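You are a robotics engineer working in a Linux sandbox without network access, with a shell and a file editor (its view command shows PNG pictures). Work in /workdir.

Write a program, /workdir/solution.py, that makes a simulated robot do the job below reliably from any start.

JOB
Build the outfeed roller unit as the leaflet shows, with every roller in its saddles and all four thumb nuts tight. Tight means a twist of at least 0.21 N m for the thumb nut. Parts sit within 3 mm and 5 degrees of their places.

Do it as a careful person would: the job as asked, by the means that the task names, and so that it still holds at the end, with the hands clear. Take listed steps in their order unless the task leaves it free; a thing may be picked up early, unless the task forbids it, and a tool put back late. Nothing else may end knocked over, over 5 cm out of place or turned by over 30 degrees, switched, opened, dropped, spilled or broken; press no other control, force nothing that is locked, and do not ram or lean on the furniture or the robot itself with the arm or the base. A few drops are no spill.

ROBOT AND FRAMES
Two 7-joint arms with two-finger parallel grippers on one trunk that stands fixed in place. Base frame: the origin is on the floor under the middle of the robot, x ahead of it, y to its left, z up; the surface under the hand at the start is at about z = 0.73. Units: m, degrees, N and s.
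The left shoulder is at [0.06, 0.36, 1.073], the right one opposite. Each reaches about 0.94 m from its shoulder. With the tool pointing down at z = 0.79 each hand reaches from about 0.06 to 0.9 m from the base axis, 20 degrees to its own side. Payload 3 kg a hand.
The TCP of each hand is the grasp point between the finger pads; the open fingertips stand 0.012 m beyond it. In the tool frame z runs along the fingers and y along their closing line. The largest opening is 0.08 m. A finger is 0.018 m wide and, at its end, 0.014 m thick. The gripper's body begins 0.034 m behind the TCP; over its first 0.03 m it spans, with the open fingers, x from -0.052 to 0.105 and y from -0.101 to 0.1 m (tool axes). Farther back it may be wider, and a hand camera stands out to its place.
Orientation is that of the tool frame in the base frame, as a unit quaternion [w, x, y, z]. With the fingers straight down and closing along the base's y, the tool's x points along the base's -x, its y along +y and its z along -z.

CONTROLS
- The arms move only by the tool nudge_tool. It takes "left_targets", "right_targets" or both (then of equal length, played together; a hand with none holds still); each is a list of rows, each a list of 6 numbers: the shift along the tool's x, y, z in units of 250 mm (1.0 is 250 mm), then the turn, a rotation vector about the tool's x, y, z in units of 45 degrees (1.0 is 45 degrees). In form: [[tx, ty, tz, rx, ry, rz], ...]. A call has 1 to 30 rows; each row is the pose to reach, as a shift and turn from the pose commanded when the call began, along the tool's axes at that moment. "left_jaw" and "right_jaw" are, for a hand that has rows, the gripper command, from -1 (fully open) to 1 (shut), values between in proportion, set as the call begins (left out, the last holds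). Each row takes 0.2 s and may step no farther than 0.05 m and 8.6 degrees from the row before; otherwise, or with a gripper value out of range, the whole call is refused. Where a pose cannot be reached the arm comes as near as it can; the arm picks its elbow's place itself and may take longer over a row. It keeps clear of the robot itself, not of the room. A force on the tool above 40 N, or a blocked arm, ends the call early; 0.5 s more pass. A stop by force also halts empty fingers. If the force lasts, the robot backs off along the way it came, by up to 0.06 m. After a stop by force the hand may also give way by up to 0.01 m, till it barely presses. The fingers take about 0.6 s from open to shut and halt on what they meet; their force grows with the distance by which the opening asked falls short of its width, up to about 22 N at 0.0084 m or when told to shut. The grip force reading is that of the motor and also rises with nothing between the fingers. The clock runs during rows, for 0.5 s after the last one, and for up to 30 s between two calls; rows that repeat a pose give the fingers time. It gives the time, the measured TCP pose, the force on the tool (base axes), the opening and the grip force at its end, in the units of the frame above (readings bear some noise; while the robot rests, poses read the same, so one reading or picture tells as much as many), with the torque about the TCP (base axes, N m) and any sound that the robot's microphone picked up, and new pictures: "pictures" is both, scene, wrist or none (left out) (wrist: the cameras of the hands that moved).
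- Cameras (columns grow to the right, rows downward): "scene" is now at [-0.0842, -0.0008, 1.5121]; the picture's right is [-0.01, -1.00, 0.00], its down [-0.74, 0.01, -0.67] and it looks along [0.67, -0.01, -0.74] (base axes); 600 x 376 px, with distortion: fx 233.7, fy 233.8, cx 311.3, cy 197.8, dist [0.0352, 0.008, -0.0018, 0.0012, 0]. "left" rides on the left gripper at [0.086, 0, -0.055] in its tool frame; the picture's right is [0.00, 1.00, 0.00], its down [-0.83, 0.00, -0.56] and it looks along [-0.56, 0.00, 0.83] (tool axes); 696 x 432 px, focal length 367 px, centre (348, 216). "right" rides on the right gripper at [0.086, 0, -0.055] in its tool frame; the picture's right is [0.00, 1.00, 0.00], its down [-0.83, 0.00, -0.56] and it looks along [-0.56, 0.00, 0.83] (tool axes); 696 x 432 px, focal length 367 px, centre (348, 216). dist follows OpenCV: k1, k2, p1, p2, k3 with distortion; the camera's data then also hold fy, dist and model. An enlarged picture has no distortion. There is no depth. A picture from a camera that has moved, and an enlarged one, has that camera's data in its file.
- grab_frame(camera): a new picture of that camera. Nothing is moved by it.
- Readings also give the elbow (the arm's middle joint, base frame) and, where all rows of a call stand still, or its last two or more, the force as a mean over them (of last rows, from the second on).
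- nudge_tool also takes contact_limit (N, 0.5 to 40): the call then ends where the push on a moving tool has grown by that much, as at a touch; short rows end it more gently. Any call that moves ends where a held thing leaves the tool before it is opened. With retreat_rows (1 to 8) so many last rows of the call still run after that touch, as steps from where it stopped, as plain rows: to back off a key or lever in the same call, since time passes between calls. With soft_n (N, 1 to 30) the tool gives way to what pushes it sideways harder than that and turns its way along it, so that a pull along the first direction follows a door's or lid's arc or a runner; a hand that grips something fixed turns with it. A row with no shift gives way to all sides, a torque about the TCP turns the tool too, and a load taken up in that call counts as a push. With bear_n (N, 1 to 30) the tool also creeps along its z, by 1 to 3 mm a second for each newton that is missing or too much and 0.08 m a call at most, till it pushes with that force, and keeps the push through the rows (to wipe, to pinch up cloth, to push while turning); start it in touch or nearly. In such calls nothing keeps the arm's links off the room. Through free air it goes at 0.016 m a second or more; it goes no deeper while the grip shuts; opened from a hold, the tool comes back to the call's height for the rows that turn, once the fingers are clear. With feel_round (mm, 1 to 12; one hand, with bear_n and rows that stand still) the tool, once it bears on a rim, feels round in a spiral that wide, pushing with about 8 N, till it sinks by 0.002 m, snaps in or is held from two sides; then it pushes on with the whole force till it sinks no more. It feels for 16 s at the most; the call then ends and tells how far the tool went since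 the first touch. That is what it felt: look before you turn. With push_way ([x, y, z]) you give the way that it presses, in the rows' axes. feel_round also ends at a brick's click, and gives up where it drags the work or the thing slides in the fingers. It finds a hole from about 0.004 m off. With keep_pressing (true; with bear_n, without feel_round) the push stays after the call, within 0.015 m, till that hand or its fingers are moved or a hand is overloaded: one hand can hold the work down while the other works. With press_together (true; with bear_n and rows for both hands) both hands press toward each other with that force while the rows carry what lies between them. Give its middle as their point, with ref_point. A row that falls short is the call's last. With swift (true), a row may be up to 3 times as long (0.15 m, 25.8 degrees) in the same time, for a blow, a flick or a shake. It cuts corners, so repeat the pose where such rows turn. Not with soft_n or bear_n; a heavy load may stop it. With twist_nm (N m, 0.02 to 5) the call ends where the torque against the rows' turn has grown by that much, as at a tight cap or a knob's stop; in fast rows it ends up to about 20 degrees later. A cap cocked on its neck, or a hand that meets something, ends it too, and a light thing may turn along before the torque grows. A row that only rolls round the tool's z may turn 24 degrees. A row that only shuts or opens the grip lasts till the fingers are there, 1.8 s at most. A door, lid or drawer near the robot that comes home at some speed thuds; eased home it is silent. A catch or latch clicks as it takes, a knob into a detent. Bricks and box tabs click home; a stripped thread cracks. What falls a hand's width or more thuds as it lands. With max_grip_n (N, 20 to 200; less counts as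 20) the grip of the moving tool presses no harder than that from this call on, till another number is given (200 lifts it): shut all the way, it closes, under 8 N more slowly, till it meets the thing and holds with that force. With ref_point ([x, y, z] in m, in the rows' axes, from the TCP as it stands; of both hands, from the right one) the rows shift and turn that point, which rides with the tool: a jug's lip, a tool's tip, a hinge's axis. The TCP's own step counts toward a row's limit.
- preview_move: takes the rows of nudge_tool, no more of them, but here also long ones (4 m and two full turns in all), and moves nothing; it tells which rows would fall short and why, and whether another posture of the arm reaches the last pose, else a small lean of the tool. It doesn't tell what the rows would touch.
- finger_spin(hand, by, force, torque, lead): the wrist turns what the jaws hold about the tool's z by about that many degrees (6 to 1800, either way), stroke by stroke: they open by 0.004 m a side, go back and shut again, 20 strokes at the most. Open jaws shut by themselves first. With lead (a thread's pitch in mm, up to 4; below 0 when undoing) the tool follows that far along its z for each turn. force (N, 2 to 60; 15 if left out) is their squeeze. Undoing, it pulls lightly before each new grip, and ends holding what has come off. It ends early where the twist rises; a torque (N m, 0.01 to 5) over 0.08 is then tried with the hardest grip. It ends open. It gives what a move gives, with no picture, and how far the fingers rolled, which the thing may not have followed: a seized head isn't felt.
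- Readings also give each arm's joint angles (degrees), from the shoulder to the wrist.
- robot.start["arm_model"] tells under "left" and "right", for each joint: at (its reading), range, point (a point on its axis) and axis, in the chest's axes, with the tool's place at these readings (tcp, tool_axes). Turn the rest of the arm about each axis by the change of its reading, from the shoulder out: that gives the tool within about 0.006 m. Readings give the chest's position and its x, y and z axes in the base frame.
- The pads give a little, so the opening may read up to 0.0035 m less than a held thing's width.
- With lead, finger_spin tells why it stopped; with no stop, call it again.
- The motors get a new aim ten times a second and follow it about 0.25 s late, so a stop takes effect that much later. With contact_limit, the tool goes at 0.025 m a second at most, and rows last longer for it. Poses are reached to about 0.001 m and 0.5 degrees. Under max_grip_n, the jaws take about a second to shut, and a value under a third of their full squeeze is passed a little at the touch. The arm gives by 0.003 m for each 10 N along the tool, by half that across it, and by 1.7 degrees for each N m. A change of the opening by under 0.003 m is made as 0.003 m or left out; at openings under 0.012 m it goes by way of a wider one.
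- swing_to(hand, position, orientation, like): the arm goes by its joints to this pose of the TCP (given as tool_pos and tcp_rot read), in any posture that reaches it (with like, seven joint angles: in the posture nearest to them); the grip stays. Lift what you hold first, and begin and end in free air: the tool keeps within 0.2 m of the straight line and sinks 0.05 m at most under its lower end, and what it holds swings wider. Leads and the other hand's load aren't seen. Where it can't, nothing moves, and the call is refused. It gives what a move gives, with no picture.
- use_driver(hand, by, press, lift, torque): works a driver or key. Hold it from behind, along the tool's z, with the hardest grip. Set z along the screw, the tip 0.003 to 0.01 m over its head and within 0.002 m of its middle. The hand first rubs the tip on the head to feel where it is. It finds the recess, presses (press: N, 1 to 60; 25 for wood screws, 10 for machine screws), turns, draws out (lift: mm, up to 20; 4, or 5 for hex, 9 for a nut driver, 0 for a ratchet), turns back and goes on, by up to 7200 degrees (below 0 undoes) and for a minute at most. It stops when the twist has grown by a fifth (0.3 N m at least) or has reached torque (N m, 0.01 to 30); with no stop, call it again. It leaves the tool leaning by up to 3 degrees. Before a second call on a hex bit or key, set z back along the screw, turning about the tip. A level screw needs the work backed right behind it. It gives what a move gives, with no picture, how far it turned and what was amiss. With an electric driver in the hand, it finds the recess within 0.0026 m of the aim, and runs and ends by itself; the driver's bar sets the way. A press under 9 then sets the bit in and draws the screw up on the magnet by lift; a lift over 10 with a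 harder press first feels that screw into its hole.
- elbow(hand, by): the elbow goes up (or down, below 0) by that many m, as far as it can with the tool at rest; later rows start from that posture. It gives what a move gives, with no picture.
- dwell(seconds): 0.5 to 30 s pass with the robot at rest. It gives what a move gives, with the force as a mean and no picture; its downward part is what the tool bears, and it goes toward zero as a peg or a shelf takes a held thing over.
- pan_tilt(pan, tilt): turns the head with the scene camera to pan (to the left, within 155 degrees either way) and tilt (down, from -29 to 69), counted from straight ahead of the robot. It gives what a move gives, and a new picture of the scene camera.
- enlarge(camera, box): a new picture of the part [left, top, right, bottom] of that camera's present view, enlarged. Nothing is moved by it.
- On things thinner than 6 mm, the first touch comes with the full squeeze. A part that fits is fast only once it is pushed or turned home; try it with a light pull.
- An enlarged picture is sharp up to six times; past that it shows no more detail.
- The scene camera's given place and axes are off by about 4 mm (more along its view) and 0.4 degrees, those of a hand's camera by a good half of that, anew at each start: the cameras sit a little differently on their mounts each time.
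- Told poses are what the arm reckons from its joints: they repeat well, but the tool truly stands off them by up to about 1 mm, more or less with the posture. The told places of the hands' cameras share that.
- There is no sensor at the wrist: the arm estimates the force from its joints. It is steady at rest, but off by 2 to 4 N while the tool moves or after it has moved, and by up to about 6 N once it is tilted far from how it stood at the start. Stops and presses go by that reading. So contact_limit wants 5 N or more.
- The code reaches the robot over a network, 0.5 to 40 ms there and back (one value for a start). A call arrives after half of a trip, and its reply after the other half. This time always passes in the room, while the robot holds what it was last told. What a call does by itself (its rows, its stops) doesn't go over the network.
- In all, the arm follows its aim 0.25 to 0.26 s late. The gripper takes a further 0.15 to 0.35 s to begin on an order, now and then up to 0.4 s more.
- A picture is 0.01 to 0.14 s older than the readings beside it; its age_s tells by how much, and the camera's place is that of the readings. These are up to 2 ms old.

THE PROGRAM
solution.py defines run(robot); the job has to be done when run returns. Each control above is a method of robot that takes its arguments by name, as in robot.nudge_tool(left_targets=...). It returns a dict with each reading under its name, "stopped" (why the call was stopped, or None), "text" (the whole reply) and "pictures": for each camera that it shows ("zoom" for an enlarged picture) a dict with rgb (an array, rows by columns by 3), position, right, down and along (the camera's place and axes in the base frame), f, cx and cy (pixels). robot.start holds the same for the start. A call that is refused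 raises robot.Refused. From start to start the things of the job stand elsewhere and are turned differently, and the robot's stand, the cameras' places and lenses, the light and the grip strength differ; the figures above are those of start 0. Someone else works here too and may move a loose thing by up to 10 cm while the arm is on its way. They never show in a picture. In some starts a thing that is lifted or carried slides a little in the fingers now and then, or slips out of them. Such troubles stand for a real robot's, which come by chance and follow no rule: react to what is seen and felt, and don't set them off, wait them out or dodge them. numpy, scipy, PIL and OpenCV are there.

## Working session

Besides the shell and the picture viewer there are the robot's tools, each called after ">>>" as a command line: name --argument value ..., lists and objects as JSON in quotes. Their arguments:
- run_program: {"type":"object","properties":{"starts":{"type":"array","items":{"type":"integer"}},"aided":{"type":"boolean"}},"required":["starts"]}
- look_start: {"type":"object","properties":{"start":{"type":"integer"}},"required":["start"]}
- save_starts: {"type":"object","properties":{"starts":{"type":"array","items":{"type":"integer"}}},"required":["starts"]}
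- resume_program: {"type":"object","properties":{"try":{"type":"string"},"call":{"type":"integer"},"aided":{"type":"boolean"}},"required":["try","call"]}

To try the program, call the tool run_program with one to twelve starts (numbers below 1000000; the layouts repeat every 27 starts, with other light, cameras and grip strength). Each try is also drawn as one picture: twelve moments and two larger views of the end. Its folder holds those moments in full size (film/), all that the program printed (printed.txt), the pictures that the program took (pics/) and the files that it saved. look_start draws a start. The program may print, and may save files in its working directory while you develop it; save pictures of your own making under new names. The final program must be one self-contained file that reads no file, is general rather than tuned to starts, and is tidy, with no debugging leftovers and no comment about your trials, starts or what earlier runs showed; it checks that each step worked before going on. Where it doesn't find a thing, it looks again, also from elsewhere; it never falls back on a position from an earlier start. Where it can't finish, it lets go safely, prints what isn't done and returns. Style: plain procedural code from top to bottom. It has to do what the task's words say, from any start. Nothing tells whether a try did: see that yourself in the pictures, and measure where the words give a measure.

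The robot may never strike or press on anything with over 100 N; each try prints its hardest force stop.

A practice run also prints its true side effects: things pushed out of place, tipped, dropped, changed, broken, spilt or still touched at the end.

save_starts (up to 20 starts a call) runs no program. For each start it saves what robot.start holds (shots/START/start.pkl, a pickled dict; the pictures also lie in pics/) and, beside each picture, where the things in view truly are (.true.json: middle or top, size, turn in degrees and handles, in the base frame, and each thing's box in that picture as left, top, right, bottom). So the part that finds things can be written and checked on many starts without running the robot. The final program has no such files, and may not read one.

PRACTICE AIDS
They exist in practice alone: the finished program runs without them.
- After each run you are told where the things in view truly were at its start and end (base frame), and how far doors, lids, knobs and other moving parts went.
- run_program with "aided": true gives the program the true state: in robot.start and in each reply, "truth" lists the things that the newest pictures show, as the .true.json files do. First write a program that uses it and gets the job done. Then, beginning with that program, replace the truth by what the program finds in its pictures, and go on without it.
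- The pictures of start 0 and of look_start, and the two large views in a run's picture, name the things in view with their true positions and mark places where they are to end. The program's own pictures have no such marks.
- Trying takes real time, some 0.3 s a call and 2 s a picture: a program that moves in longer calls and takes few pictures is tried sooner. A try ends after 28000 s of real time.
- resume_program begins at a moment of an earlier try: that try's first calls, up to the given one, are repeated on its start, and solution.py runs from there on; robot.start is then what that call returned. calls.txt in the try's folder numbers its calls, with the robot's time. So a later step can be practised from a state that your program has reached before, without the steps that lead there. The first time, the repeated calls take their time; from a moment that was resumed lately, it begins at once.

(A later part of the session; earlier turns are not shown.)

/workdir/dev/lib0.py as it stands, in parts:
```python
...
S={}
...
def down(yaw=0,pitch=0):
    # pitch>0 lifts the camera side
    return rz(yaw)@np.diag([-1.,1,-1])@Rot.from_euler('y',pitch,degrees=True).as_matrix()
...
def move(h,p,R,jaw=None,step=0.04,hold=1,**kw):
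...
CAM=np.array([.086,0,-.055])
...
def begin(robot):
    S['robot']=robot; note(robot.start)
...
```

View /workdir/v/a.png

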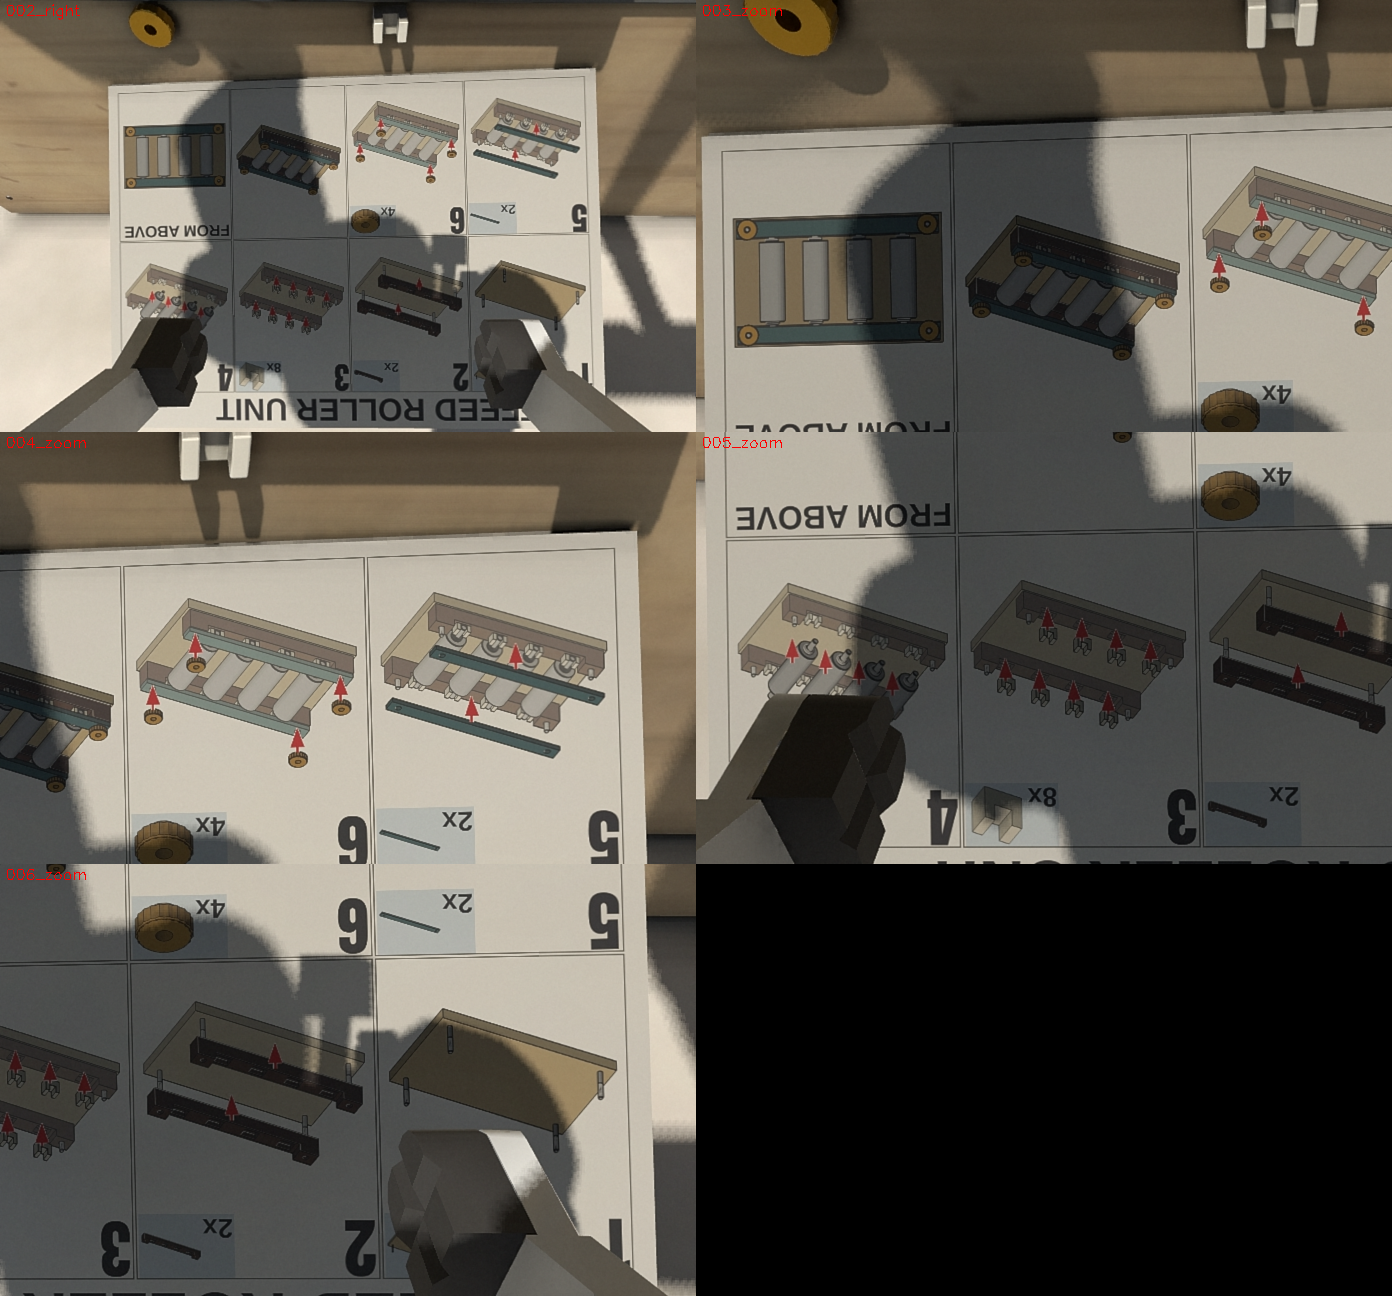

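View /workdir/v/b.png

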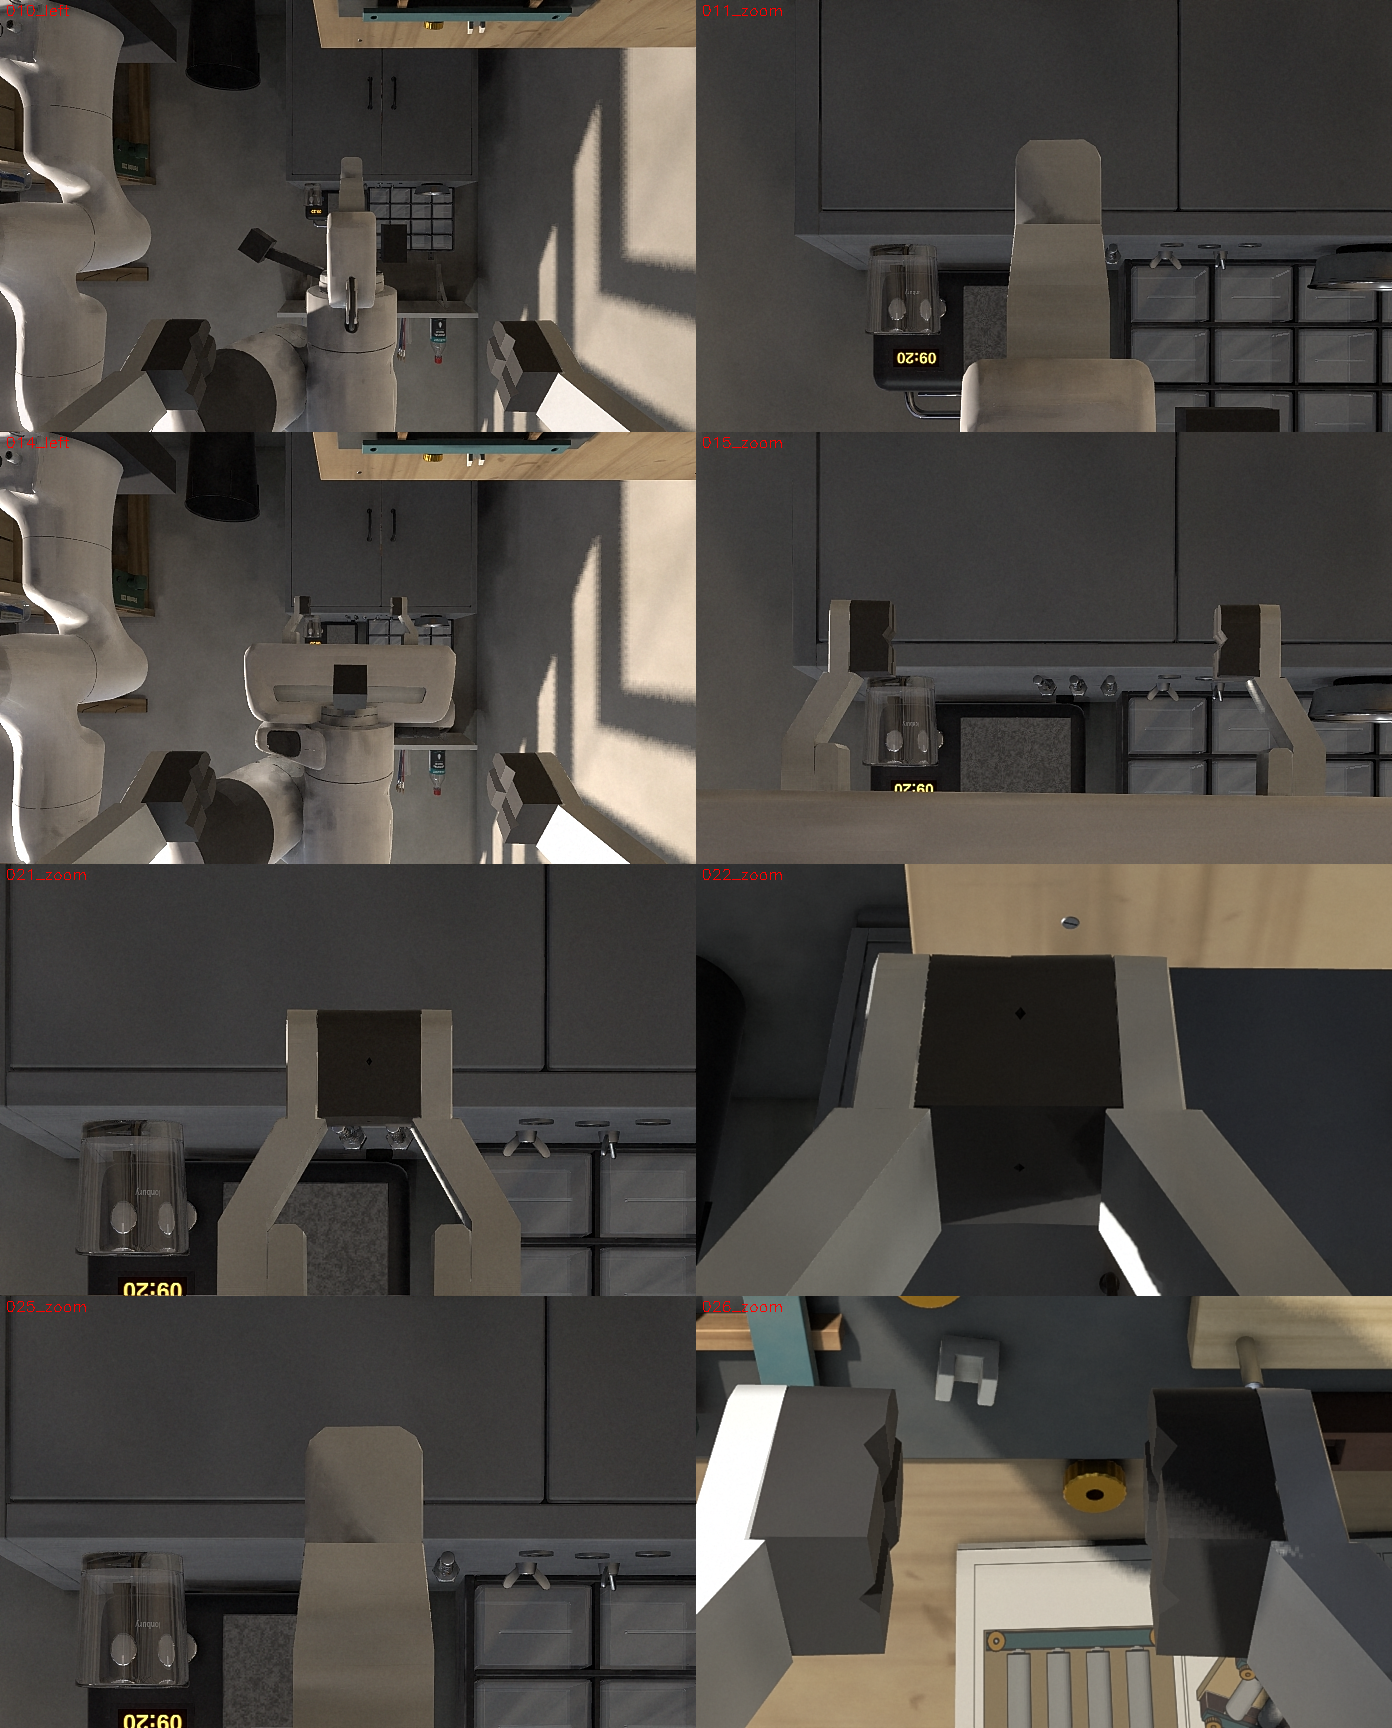

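View /workdir/v/c.png

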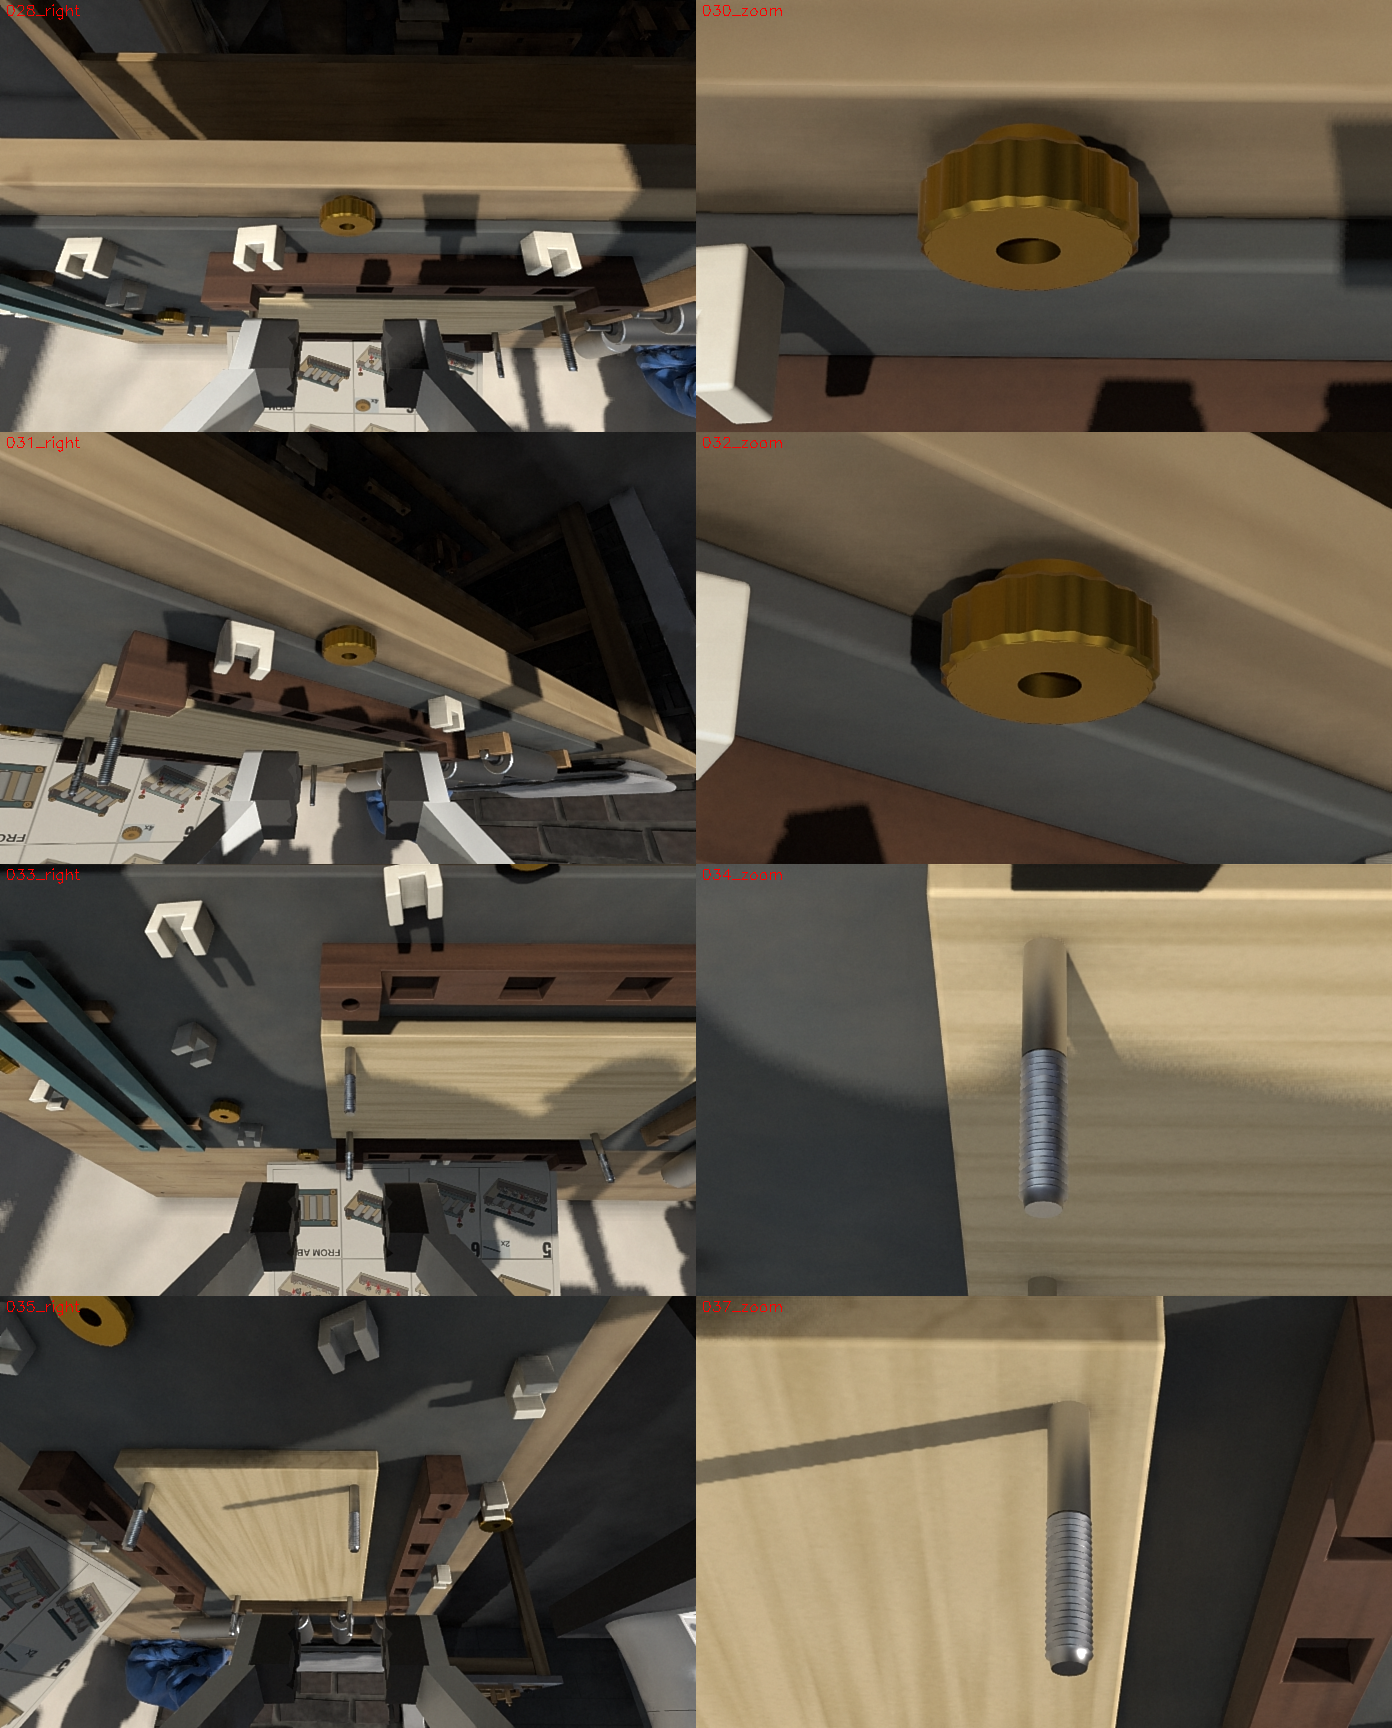

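```bash
cd /workdir; python3 - <<'E'
import json,glob,pickle
names={}
for s in range(14):
    seen={}
    for f in glob.glob(f'shots/{s}/pics/*.true.json'):
        for x in json.load(open(f))['things']:
            if x['name'] not in('side rail','keeper strip','nylon saddle','steel roller'):
                x.pop('box',None); seen[str(x)]=1
    print(s); 
    for k in seen: print('   ',k)
d=pickle.load(open('shots/0/start.pkl','rb')); print(d.keys())
E
python3 -c "import scipy,cv2,numpy;print(scipy.__version__,cv2.__version__,numpy.__version__)"; pip list 2>/dev/null; which gcc cc g++
```

```text
0
1
2
3
4
5
6
7
8
9
10
11
12
13
dict_keys(['stopped', 'text', 't', 'left_tool_pos', 'left_tcp_rot', 'left_contact_force', 'left_moment', 'left_grip_width', 'left_finger_force', 'left_joint angles', 'left_elbow', 'right_tool_pos', 'right_tcp_rot', 'right_contact_force', 'right_moment', 'right_grip_width', 'right_finger_force', 'right_joint angles', 'right_elbow', 'chest position', 'chest axes', 'head pan, tilt', 'pictures', 'arm_model'])
1.16.1 4.12.0 2.3.5which: no gcc in (/usr/local/sbin:/usr/local/bin:/usr/sbin:/usr/bin:/sbin:/bin)
which: no cc in (/usr/local/sbin:/usr/local/bin:/usr/sbin:/usr/bin:/sbin:/bin)
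which: no g++ in (/usr/local/sbin:/usr/local/bin:/usr/sbin:/usr/bin:/sbin:/bin)
```

```bash
cd /workdir; cat > /tmp/e.py <<'E'
D=[]
def keep(tag,h,r,pic=None):
    pic=pic or r['pictures'][h]
    D.append(dict(tag=tag,hand=h,pic=pic,pos=S['last'][h+'_tool_pos'],rot=S['last'][h+'_tcp_rot'],w=S['last'][h+'_grip_width'],q=S['last'][h+'_joint angles'],truth=r.get('truth')))
def run(robot):
    begin(robot)
    k=max((t for t in robot.start['truth'] if t['name']=='keeper strip'),key=lambda t:t['centre'][1])['centre']
    xb,yb=k[0]+.008,k[1]+.312
    park={'left':[.35,.5,1.05],'right':[.35,-.5,1.05]}
    for h in park: move(h,park[h],down())
    r=robot.pan_tilt(pan=0,tilt=48); keep('scene','left',r,r['pictures']['scene'])
    r=robot.enlarge(camera='scene',box=[150,95,450,283]); keep('scenez','left',r,r['pictures']['zoom'])
    for h,sg in(('left',1),('right',-1)):
        for dx,dy,pitch in((-.18,.36,22),(-.04,.36,4),(-.04,.1,4),(-.18,.1,22)):
            R=down(0,pitch); p=np.array([xb+dx,yb+sg*dy,1.06])-R@CAM
            r=move(h,p,R,pictures='wrist'); keep('survey',h,r)
        c=np.array([xb-.06,yb+sg*.06,.87])
        for yaw,pitch in((0,0),(-80*sg,0),(-160*sg,0),(45*sg,0),(0,25),(0,-20)):
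            r=move(h,c,down(yaw,pitch),pictures='wrist'); keep('cal',h,r)
        c=np.array([xb-.04,yb,.85])
        for jaw in(-1,0.4,-1):
            r=move(h,c,down(0,0),jaw=jaw,hold=6,pictures='wrist'); keep('fing',h,r)
            for b in ([60,288,292,432],[404,288,636,432]) if jaw<0 else ([232,288,464,432],):
                z=robot.enlarge(camera=h,box=b); keep('fingz',h,z,z['pictures']['zoom'])
        move(h,np.r_[c[:2],1.0],down()); move(h,park[h],down())
    pickle.dump(dict(D=D,xb=xb,yb=yb,start={k:v for k,v in robot.start.items() if k!='pictures'}),open('data.pkl','wb'))
    print('.'*3000)
E
cat dev/lib0.py /tmp/e.py > solution.py
```

```text
(no output)
```

>>> run_program --starts '[0,1,2,3,5,6]' --aided true

```text
start 0: the program ran to its end; ended at 61 s after 44 calls; force stops 7, the hardest at 44 N; side effects: none; picture: runs/005_start0/film.png
truly, at the start (base frame, m): side rail middle [0.531, 0.06, 0.756], turned -90.0 degrees; keeper strip middle [0.66, -0.252, 0.753], turned 0.0 degrees; side rail middle [0.805, 0.06, 0.756], turned -90.0 degrees; keeper strip middle [0.66, -0.307, 0.753], turned 0.0 degrees; nylon saddle middle [0.462, -0.239, 0.741], turned 62.0 degrees; nylon saddle middle [0.502, -0.153, 0.75], turned -85.0 degrees; nylon saddle middle [0.486, 0.129, 0.75], turned 84.0 degrees; nylon saddle middle [0.692, -0.355, 0.741], turned -169.0 degrees; nylon saddle middle [0.482, -0.04, 0.75], turned 102.0 degrees; nylon saddle middle [0.854, 0.052, 0.741], turned 93.0 degrees; nylon saddle middle [0.766, -0.179, 0.75], turned 81.0 degrees; nylon saddle middle [0.599, -0.181, 0.75], turned 25.0 degrees; steel roller middle [0.535, 0.341, 0.759], turned 0.0 degrees; steel roller middle [0.605, 0.341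, 0.759], turned 0.0 degrees; steel roller middle [0.675, 0.341, 0.759], turned 0.0 degrees; steel roller middle [0.83, 0.37, 0.757], turned -77.0 degrees
truly, at the end (base frame, m): side rail middle [0.531, 0.06, 0.756], turned -90.0 degrees; keeper strip middle [0.66, -0.252, 0.753], turned 0.0 degrees; side rail middle [0.805, 0.06, 0.756], turned -90.0 degrees; keeper strip middle [0.66, -0.307, 0.753], turned 0.0 degrees; nylon saddle middle [0.462, -0.239, 0.741], turned 62.0 degrees; nylon saddle middle [0.502, -0.153, 0.75], turned -85.0 degrees; nylon saddle middle [0.486, 0.129, 0.75], turned 84.0 degrees; nylon saddle middle [0.692, -0.355, 0.741], turned -169.0 degrees; nylon saddle middle [0.482, -0.04, 0.75], turned 102.0 degrees; nylon saddle middle [0.854, 0.052, 0.741], turned 93.0 degrees; nylon saddle middle [0.766, -0.179, 0.75], turned 81.0 degrees; nylon saddle middle [0.599, -0.181, 0.75], turned 25.0 degrees; steel roller middle [0.535, 0.341, 0.759], turned 0.0 degrees; steel roller middle [0.605, 0.341, 0.759], turned 0.0 degrees; steel roller middle [0.675, 0.341, 0.759], turned 0.0 degrees; steel roller middle [0.83, 0.37, 0.757], turned -77.0 degrees
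................................................................................................................................................................................................................................................................................................................................................................................................................................................................................................................................................................................................................................................................................................................................................................................................................................................................................................................................................................................................................................................................................................................................................................................................................................................................................................................................................................................................................................................................................................................................................................................................................................................................................................................................................................................................................................................................................................................................................................................................................................................................................................................................................................................................................................................................................................................................................................................................................................................................................................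...................................................................................................

start 1: the program ran to its end; ended at 59 s after 44 calls; force stops 7, the hardest at 47 N; side effects: none; picture: runs/005_start1/film.png
truly, at the start (base frame, m): side rail middle [0.431, 0.06, 0.756], turned -90.0 degrees; keeper strip middle [0.56, -0.252, 0.753], turned 0.0 degrees; side rail middle [0.705, 0.06, 0.756], turned -90.0 degrees; keeper strip middle [0.56, -0.307, 0.753], turned 0.0 degrees; nylon saddle middle [0.433, -0.116, 0.75], turned 122.0 degrees; nylon saddle middle [0.357, -0.138, 0.738], turned 133.0 degrees; nylon saddle middle [0.735, -0.242, 0.75], turned -149.0 degrees; nylon saddle middle [0.351, -0.015, 0.742], turned 92.0 degrees; nylon saddle middle [0.425, -0.19, 0.75], turned -13.0 degrees; nylon saddle middle [0.599, -0.212, 0.75], turned 87.0 degrees; nylon saddle middle [0.571, -0.133, 0.75], turned -93.0 degrees; nylon saddle middle [0.767, 0.058, 0.738], turned 73.0 degrees; steel roller middle [0.435, 0.341, 0.759], turned 0.0 degrees; steel roller middle [0.505, 0.341, 0.759], turned 0.0 degrees; steel roller middle [0.575, 0.341, 0.759], turned 0.0 degrees; steel roller middle [0.708, 0.331, 0.757], turned 24.0 degrees
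truly, at the end (base frame, m): side rail middle [0.431, 0.06, 0.756], turned -90.0 degrees; keeper strip middle [0.56, -0.252, 0.753], turned 0.0 degrees; side rail middle [0.705, 0.06, 0.756], turned -90.0 degrees; keeper strip middle [0.56, -0.307, 0.753], turned 0.0 degrees; nylon saddle middle [0.433, -0.116, 0.75], turned 122.0 degrees; nylon saddle middle [0.357, -0.138, 0.738], turned 133.0 degrees; nylon saddle middle [0.735, -0.242, 0.75], turned -149.0 degrees; nylon saddle middle [0.351, -0.015, 0.742], turned 92.0 degrees; nylon saddle middle [0.425, -0.19, 0.75], turned -13.0 degrees; nylon saddle middle [0.599, -0.212, 0.75], turned 87.0 degrees; nylon saddle middle [0.571, -0.133, 0.75], turned -93.0 degrees; nylon saddle middle [0.767, 0.058, 0.738], turned 73.0 degrees; steel roller middle [0.435, 0.341, 0.759], turned 0.0 degrees; steel roller middle [0.505, 0.341, 0.759], turned 0.0 degrees; steel roller middle [0.575, 0.341, 0.759], turned 0.0 degrees; steel roller middle [0.708, 0.331, 0.757], turned 24.0 degrees
..................................................................................................................................................................................................................................................................................................................................................................................................................................................................................................................................................................................................................................................................................................................................................................................................................................................................................................................................................................................................................................................................................................................................................................................................................................................................................................................................................................................................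.................................................................................................................................................................................................................................................................................................................................................................................................................................................................................................................................................................................................................................................................................................................................................................................................................................................................................................................................................................................................................................................................................................................................................................................................

start 2: the program ran to its end; ended at 61 s after 44 calls; force stops 7, the hardest at 47 N; side effects: none; picture: runs/005_start2/film.png
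truly, at the start (base frame, m): side rail middle [0.581, 0.06, 0.756], turned -90.0 degrees; keeper strip middle [0.71, -0.252, 0.753], turned 0.0 degrees; side rail middle [0.855, 0.06, 0.756], turned -90.0 degrees; keeper strip middle [0.71, -0.307, 0.753], turned 0.0 degrees; nylon saddle middle [0.517, 0.103, 0.745], turned 23.0 degrees; nylon saddle middle [0.521, -0.296, 0.746], turned 135.0 degrees; nylon saddle middle [0.888, -0.229, 0.75], turned 128.0 degrees; nylon saddle middle [0.536, 0.003, 0.75], turned -112.0 degrees; nylon saddle middle [0.518, -0.111, 0.745], turned 0.0 degrees; nylon saddle middle [0.675, -0.158, 0.75], turned -172.0 degrees; nylon saddle middle [0.501, -0.047, 0.738], turned -100.0 degrees; nylon saddle middle [0.913, -0.178, 0.738], turned 72.0 degrees; steel roller middle [0.585, 0.341, 0.759], turned 0.0 degrees; steel roller middle [0.655, 0.341, 0.759], turned 0.0 degrees; steel roller middle [0.725, 0.341, 0.759], turned 0.0 degrees; steel roller middle [0.83, 0.326, 0.757], turned -169.0 degrees
truly, at the end (base frame, m): side rail middle [0.581, 0.06, 0.756], turned -90.0 degrees; keeper strip middle [0.71, -0.252, 0.753], turned 0.0 degrees; side rail middle [0.855, 0.06, 0.756], turned -90.0 degrees; keeper strip middle [0.71, -0.307, 0.753], turned 0.0 degrees; nylon saddle middle [0.517, 0.103, 0.745], turned 23.0 degrees; nylon saddle middle [0.521, -0.296, 0.746], turned 135.0 degrees; nylon saddle middle [0.888, -0.229, 0.75], turned 128.0 degrees; nylon saddle middle [0.536, 0.003, 0.75], turned -112.0 degrees; nylon saddle middle [0.518, -0.111, 0.745], turned 0.0 degrees; nylon saddle middle [0.675, -0.158, 0.75], turned -172.0 degrees; nylon saddle middle [0.501, -0.047, 0.738], turned -100.0 degrees; nylon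 saddle middle [0.913, -0.178, 0.738], turned 72.0 degrees; steel roller middle [0.585, 0.341, 0.759], turned 0.0 degrees; steel roller middle [0.655, 0.341, 0.759], turned 0.0 degrees; steel roller middle [0.725, 0.341, 0.759], turned 0.0 degrees; steel roller middle [0.83, 0.326, 0.757], turned -169.0 degrees
.......................................................................................................................................................................................................................................................................................................................................................................................................................................................................................................................................................................................................................................................................................................................................................................................................................................................................................................................................................................................................................................................................................................................................................................................................................................................................................................................................................................................................................................................................................................................................................................................................................................................................................................................................................................................................................................................................................................................................................................................................................................................................................................................................................................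............................................................................................................................................................................................................................................................................................................................................................................................................................

start 3: the program ran to its end; ended at 63 s after 44 calls; force stops 6, the hardest at 47 N; side effects: none; picture: runs/005_start3/film.png
truly, at the start (base frame, m): side rail middle [0.581, -0.09, 0.756], turned -90.0 degrees; keeper strip middle [0.71, -0.402, 0.753], turned 0.0 degrees; side rail middle [0.923, -0.181, 0.743], turned 90.0 degrees; keeper strip middle [0.71, -0.457, 0.753], turned 0.0 degrees; nylon saddle middle [0.507, -0.236, 0.738], turned -87.0 degrees; nylon saddle middle [0.512, -0.383, 0.738], turned -136.0 degrees; nylon saddle middle [0.666, -0.29, 0.75], turned 7.0 degrees; nylon saddle middle [0.609, -0.271, 0.75], turned 7.0 degrees; nylon saddle middle [0.607, -0.509, 0.741], turned 163.0 degrees; nylon saddle middle [0.811, -0.514, 0.738], turned -175.0 degrees; nylon saddle middle [0.505, -0.099, 0.738], turned -89.0 degrees; nylon saddle middle [0.545, -0.329, 0.75], turned -132.0 degrees; steel roller middle [0.585, 0.191, 0.759], turned 0.0 degrees; steel roller middle [0.655, 0.191, 0.759], turned 0.0 degrees; steel roller middle [0.725, 0.191, 0.759], turned 0.0 degrees; steel roller middle [0.868, 0.169, 0.757], turned -162.0 degrees
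truly, at the end (base frame, m): side rail middle [0.581, -0.09, 0.756], turned -90.0 degrees; keeper strip middle [0.71, -0.402, 0.753], turned 0.0 degrees; side rail middle [0.923, -0.181, 0.743], turned 90.0 degrees; keeper strip middle [0.71, -0.457, 0.753], turned 0.0 degrees; nylon saddle middle [0.507, -0.236, 0.738], turned -87.0 degrees; nylon saddle middle [0.512, -0.383, 0.738], turned -136.0 degrees; nylon saddle middle [0.666, -0.29, 0.75], turned 7.0 degrees; nylon saddle middle [0.609, -0.271, 0.75], turned 7.0 degrees; nylon saddle middle [0.607, -0.509, 0.741], turned 163.0 degrees; nylon saddle middle [0.811, -0.514, 0.738], turned -175.0 degrees; nylon saddle middle [0.505, -0.099, 0.738], turned -89.0 degrees; nylon saddle middle [0.545, -0.329, 0.75], turned -132.0 degrees; steel roller middle [0.585, 0.191, 0.759], turned 0.0 degrees; steel roller middle [0.655, 0.191, 0.759], turned 0.0 degrees; steel roller middle [0.725, 0.191, 0.759], turned 0.0 degrees; steel roller middle [0.868, 0.169, 0.757], turned -162.0 degrees
..........................................................................................................................................................................................................................................................................................................................................................................................................................................................................................................................................................................................................................................................................................................................................................................................................................................................................................................................................................................................................................................................................................................................................................................................................................................................................................................................................................................................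.........................................................................................................................................................................................................................................................................................................................................................................................................................................................................................................................................................................................................................................................................................................................................................................................................................................................................................................................................................................................................................................................................................................................................................................................................

start 5: the program ran to its end; ended at 62 s after 44 calls; force stops 7, the hardest at 48 N; side effects: none; picture: runs/005_start5/film.png
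truly, at the start (base frame, m): side rail middle [0.518, 0.054, 0.756], turned -89.0 degrees; keeper strip middle [0.66, -0.252, 0.753], turned 0.0 degrees; side rail middle [0.805, 0.06, 0.756], turned -90.0 degrees; keeper strip middle [0.66, -0.307, 0.753], turned 0.0 degrees; nylon saddle middle [0.462, -0.31, 0.738], turned -62.0 degrees; nylon saddle middle [0.522, -0.157, 0.75], turned 51.0 degrees; nylon saddle middle [0.466, -0.07, 0.745], turned -24.0 degrees; nylon saddle middle [0.853, -0.073, 0.745], turned 174.0 degrees; nylon saddle middle [0.6, -0.359, 0.738], turned -127.0 degrees; nylon saddle middle [0.455, -0.25, 0.738], turned -60.0 degrees; nylon saddle middle [0.86, -0.17, 0.742], turned 79.0 degrees; nylon saddle middle [0.729, -0.155, 0.75], turned -132.0 degrees; steel roller middle [0.535, 0.341, 0.759], turned 0.0 degrees; steel roller middle [0.605, 0.341, 0.759], turned 0.0 degrees; steel roller middle [0.813, 0.359, 0.757], turned 166.0 degrees; steel roller middle [0.745, 0.341, 0.759], turned 0.0 degrees
truly, at the end (base frame, m): side rail middle [0.518, 0.054, 0.756], turned -89.0 degrees; keeper strip middle [0.66, -0.252, 0.753], turned 0.0 degrees; side rail middle [0.805, 0.06, 0.756], turned -90.0 degrees; keeper strip middle [0.66, -0.307, 0.753], turned 0.0 degrees; nylon saddle middle [0.462, -0.31, 0.738], turned -62.0 degrees; nylon saddle middle [0.522, -0.157, 0.75], turned 51.0 degrees; nylon saddle middle [0.466, -0.07, 0.745], turned -24.0 degrees; nylon saddle middle [0.6, -0.359, 0.738], turned -127.0 degrees; nylon saddle middle [0.455, -0.25, 0.738], turned -60.0 degrees; nylon saddle middle [0.86, -0.17, 0.742], turned 79.0 degrees; nylon saddle middle [0.729, -0.155, 0.75], turned -132.0 degrees; steel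 roller middle [0.535, 0.341, 0.759], turned 0.0 degrees; steel roller middle [0.605, 0.341, 0.759], turned 0.0 degrees; steel roller middle [0.813, 0.359, 0.757], turned 166.0 degrees; steel roller middle [0.745, 0.341, 0.759], turned 0.0 degrees; thumb nut middle [0.742, -0.355, 0.737], turned 1.0 degrees
...........................................................................................................................................................................................................................................................................................................................................................................................................................................................................................................................................................................................................................................................................................................................................................................................................................................................................................................................................................................................................................................................................................................................................................................................................................................................................................................................................................................................................................................................................................................................................................................................................................................................................................................................................................................................................................................................................................................................................................................................................................................................................................................................................................................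........................................................................................................................................................................................................................................................................................................................................................................................................................

start 6: the program ran to its end; ended at 64 s after 44 calls; force stops 7, the hardest at 58 N; side effects: none; picture: runs/005_start6/film.png
truly, at the start (base frame, m): side rail middle [0.481, 0.11, 0.756], turned -90.0 degrees; keeper strip middle [0.61, -0.202, 0.753], turned 0.0 degrees; side rail middle [0.755, 0.11, 0.756], turned -90.0 degrees; keeper strip middle [0.61, -0.257, 0.753], turned 0.0 degrees; nylon saddle middle [0.48, -0.123, 0.75], turned -94.0 degrees; nylon saddle middle [0.434, 0.007, 0.75], turned -73.0 degrees; nylon saddle middle [0.789, -0.111, 0.75], turned 15.0 degrees; nylon saddle middle [0.652, -0.142, 0.75], turned -84.0 degrees; nylon saddle middle [0.802, 0.131, 0.745], turned -7.0 degrees; nylon saddle middle [0.419, -0.151, 0.745], turned -9.0 degrees; nylon saddle middle [0.602, -0.071, 0.75], turned 98.0 degrees; nylon saddle middle [0.555, -0.309, 0.738], turned 176.0 degrees; steel roller middle [0.485, 0.391, 0.759], turned 0.0 degrees; steel roller middle [0.555, 0.391, 0.759], turned 0.0 degrees; steel roller middle [0.625, 0.391, 0.759], turned 0.0 degrees; steel roller middle [0.774, 0.435, 0.757], turned -14.0 degrees
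truly, at the end (base frame, m): side rail middle [0.481, 0.11, 0.756], turned -90.0 degrees; keeper strip middle [0.61, -0.202, 0.753], turned 0.0 degrees; side rail middle [0.755, 0.11, 0.756], turned -90.0 degrees; keeper strip middle [0.61, -0.257, 0.753], turned 0.0 degrees; nylon saddle middle [0.48, -0.123, 0.75], turned -94.0 degrees; nylon saddle middle [0.434, 0.007, 0.75], turned -73.0 degrees; nylon saddle middle [0.789, -0.111, 0.75], turned 15.0 degrees; nylon saddle middle [0.652, -0.142, 0.75], turned -84.0 degrees; nylon saddle middle [0.802, 0.131, 0.745], turned -7.0 degrees; nylon saddle middle [0.419, -0.151, 0.745], turned -9.0 degrees; nylon saddle middle [0.602, -0.071, 0.75], turned 98.0 degrees; nylon saddle middle [0.555, -0.309, 0.738], turned 176.0 degrees; steel roller middle [0.485, 0.391, 0.759], turned 0.0 degrees; steel roller middle [0.555, 0.391, 0.759], turned 0.0 degrees; steel roller middle [0.625, 0.391, 0.759], turned 0.0 degrees; steel roller middle [0.774, 0.435, 0.757], turned -14.0 degrees
....................................................................................................................................................................................................................................................................................................................................................................................................................................................................................................................................................................................................................................................................................................................................................................................................................................................................................................................................................................................................................................................................................................................................................................................................................................................................................................................................................................................................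...............................................................................................................................................................................................................................................................................................................................................................................................................................................................................................................................................................................................................................................................................................................................................................................................................................................................................................................................................................................................................................................................................................................................................................................................
```

```bash
cd /workdir; ls -la runs/*/data.pkl; d=$(ls -d runs/* | tail -1); echo $d; cut -c1-170 $d/printed.txt; df -h . | tail -1
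```

```text
-rw-r--r-- 1 agent agent 33940793 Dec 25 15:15 runs/005_start0/data.pkl
-rw-r--r-- 1 agent agent 33940803 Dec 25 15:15 runs/005_start1/data.pkl
-rw-r--r-- 1 agent agent 33940804 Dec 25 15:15 runs/005_start2/data.pkl
-rw-r--r-- 1 agent agent 33940797 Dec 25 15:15 runs/005_start3/data.pkl
-rw-r--r-- 1 agent agent 33940760 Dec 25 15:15 runs/005_start5/data.pkl
-rw-r--r-- 1 agent agent 33940804 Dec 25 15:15 runs/005_start6/data.pkl
runs/005_start6
move left err mm [ 0.6 -0.5 -0.1] deg [ 0.   -0.11  0.11] None t 2.4 real 0.6 [-12.1, -41.5, -13.2, 158.8, -9.7, 62.3, -17.4] [-0.7, -1.2, 0.2]
move right err mm [-0.7  0.4  0. ] deg [0.   0.   0.11] None t 5.5 real 0.7 [-6.4, -42.8, -18.5, 158.7, -13.9, 63.2, -14.0] [-0.7, 0.2, -1.2]
move left err mm [0.07 0.2  0.91] deg [-0.16 -0.21 -0.2 ] None t 9.1 real 1.0 [-4.9, 2.5, -7.6, 127.3, -4.4, 71.6, -10.4] [-1.2, -0.6, 1.4]
move left err mm [-0.25  0.4  -0.93] deg [0.24 0.36 0.34] None t 10.8 real 0.9 [-4.6, 17.0, -6.1, 106.1, 0.9, 61.3, -10.6] [0.7, -0.7, -0.9]
move left err mm [-0.65 -0.1   0.57] deg [ 0.23 -0.1  -0.01] None t 13.1 real 1.2 [11.0, 17.9, 3.1, 104.5, -0.2, 61.4, 14.1] [-0.1, -1.5, -0.9]
move left err mm [-0.03  0.5  -0.89] deg [-0.49 -0.1  -0.14] None t 15.5 real 1.4 [11.2, 4.2, 5.3, 125.7, 6.4, 71.2, 13.1] [-1.3, 0.5, -0.1]
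move left err mm [-0.3  0.  -0.3] deg [0.34 0.34 0.  ] None t 17.1 real 0.7 [15.4, 16.2, 5.3, 130.6, -3.0, 33.7, 23.1] [-1.0, 0.8, -0.6]
move left err mm [0.1 0.2 0. ] deg [ 0.01 -0.16 -0.1 ] None t 20.0 real 1.4 [3.0, 16.8, 17.3, 130.9, -9.2, 33.3, -52.8] [-0.6, -1.1, 1.4]
move left err mm [0.2 0.  0.3] deg [-0.07 -0.25 -0.19] None t 22.7 real 1.3 [-10.2, 18.5, 30.2, 130.7, -16.6, 33.9, -127.6] [0.5, -1.0, 0.4]
move left err mm [ 0.3  0.7 -0.1] deg [-2.600e-01  2.000e-02  3.868e+01] None t 26.8 real 1.4 [-56.3, 86.4, 89.1, 124.2, -87.5, 87.0, -208.6] [0.4, -0.5, 0.1]
move left err mm [ 0.4  0.6 -0.1] deg [ 18.11 -20.24  82.26] None t 27.5 real 0.5 [-56.3, 86.3, 89.1, 124.2, -87.4, 87.0, -208.6] [0.4, -0.5, 0.1]
move left err mm [ 0.4  0.6 -0.1] deg [-14.72  16.42  82.74] None t 28.2 real 0.5 [-56.3, 86.3, 89.1, 124.2, -87.4, 87.0, -208.6] [0.5, -0.6, -0.1]
move left err mm [-19.7  60.6  19.9] deg [-0.13  0.13 83.68] None t 29.0 real 0.5 [-56.3, 86.3, 89.1, 124.2, -87.4, 87.0, -208.6] [0.5, -0.5, 0.0]
move left err mm [-19.7  60.6  19.9] deg [-0.13  0.13 83.68] None t 30.5 real 0.7 [-56.3, 86.3, 89.1, 124.2, -87.4, 87.0, -208.6] [0.5, -0.5, 0.0]
move left err mm [-19.7  60.6  19.9] deg [-0.13  0.13 83.68] None t 32.1 real 0.7 [-56.3, 86.3, 89.1, 124.2, -87.4, 87.0, -208.6] [0.5, -0.5, 0.0]
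move left err mm [ -19.7   60.6 -130.1] deg [-0.13  0.13 83.68] None t 32.8 real 0.2 [-56.3, 86.3, 89.1, 124.2, -87.4, 87.0, -208.6] [0.5, -0.5, -0.1]
move left err mm [ 208.4 -327.9 -179.7] deg [-0.13  0.13 83.68] None t 33.5 real 0.3 [-56.5, 87.9, 89.7, 124.2, -88.4, 88.4, -208.7] [-0.3, -1.6, 0.1]
move right err mm [ 0.37 -1.1   0.11] deg [-0.04  0.01 -0.22] None t 36.6 real 1.2 [12.0, 2.7, 0.2, 127.3, 4.7, 71.6, 10.0] [0.3, -0.8, -1.1]
move right err mm [0.35 1.4  0.27] deg [-0.23  0.13  0.01] None t 39.0 real 1.0 [11.1, 16.8, -0.8, 106.2, 0.9, 61.1, 9.9] [-1.1, 0.6, -2.4]
move right err mm [-0.85 -0.8   1.07] deg [ 0.24 -0.45  0.34] None t 41.2 real 0.9 [26.6, 33.4, 6.0, 80.7, -1.3, 69.1, 31.9] [-0.5, -1.2, -1.6]
move right err mm [0.17 0.7  0.81] deg [ 0.07  0.37 -0.25] None t 43.0 real 0.7 [26.1, 20.5, 11.2, 103.5, 9.9, 74.5, 33.3] [1.0, 0.2, -1.5]
move right err mm [-41.9 -26.4  74. ] deg [ 0.11 15.29 -0.23] None t 43.9 real 0.6 [28.0, 23.1, 10.5, 105.0, 6.0, 64.5, 35.1] [-0.3, 0.6, -2.2]
move right err mm [-41.2 -26.5  72.7] deg [-10.73  12.6  -78.11] None t 44.6 real 0.6 [27.9, 23.4, 10.6, 104.7, 5.5, 64.6, 33.9] [-0.7, -0.3, -1.6]
move right err mm [ 6.5 -2.  12.8] deg [ 3.33  1.74 -2.73] stopped in row 21 (right hand): the force on the tool passed its limit at 40 N (the readings are from after the
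move right err mm [ 7.5 -3.4 12.6] deg [  -0.93    4.03 -157.33] None t 50.1 real 0.8 [10.0, 34.7, 31.1, 104.6, -20.0, 46.0, -107.2] [-0.6, 0.1, -1.5]
move right err mm [-0.1 -6.8 11.4] deg [ 28.66 -10.56 119.57] stopped in row 7 (left hand): the force on the tool passed its limit at 47 N (the readings are from after th
move right err mm [-17.8  12.1   4.2] deg [-11.55   4.83  55.19] stopped in row 11 (left hand): the force on the tool passed its limit at 44 N (the readings are from afte
move right err mm [-32.8 -26.6  16.8] deg [  0.12 -10.27  36.52] stopped in row 5 (right hand): the force on the tool passed its limit at 44 N (the readings are from afte
move right err mm [-34.  -15.1  10.8] deg [ 2.09 -8.71 31.13] stopped in row 3 (left hand): the force on the tool passed its limit at 58 N (the readings are from after th
move right err mm [-28.  -15.3   7. ] deg [ 1.96 -6.93 24.14] stopped in row 3 (right hand): the force on the tool passed its limit at 40 N (the readings are from after t
move right err mm [ -23.1  -16.5 -107.8] deg [ 0.46 -4.6  16.56] stopped in row 3 (left hand): the force on the tool passed its limit at 40 N (the readings are from after
move right err mm [ 0.8 -0.5  1.1] deg [-0.23  0.23  0.23] None t 63.9 real 1.2 [-7.7, -42.2, -17.2, 158.3, -13.1, 63.2, -14.9] [-0.4, 1.2, 0.3]
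..........................................................................................................................................................................
/dev/vda        252G  1.8G   80G   3% /
```

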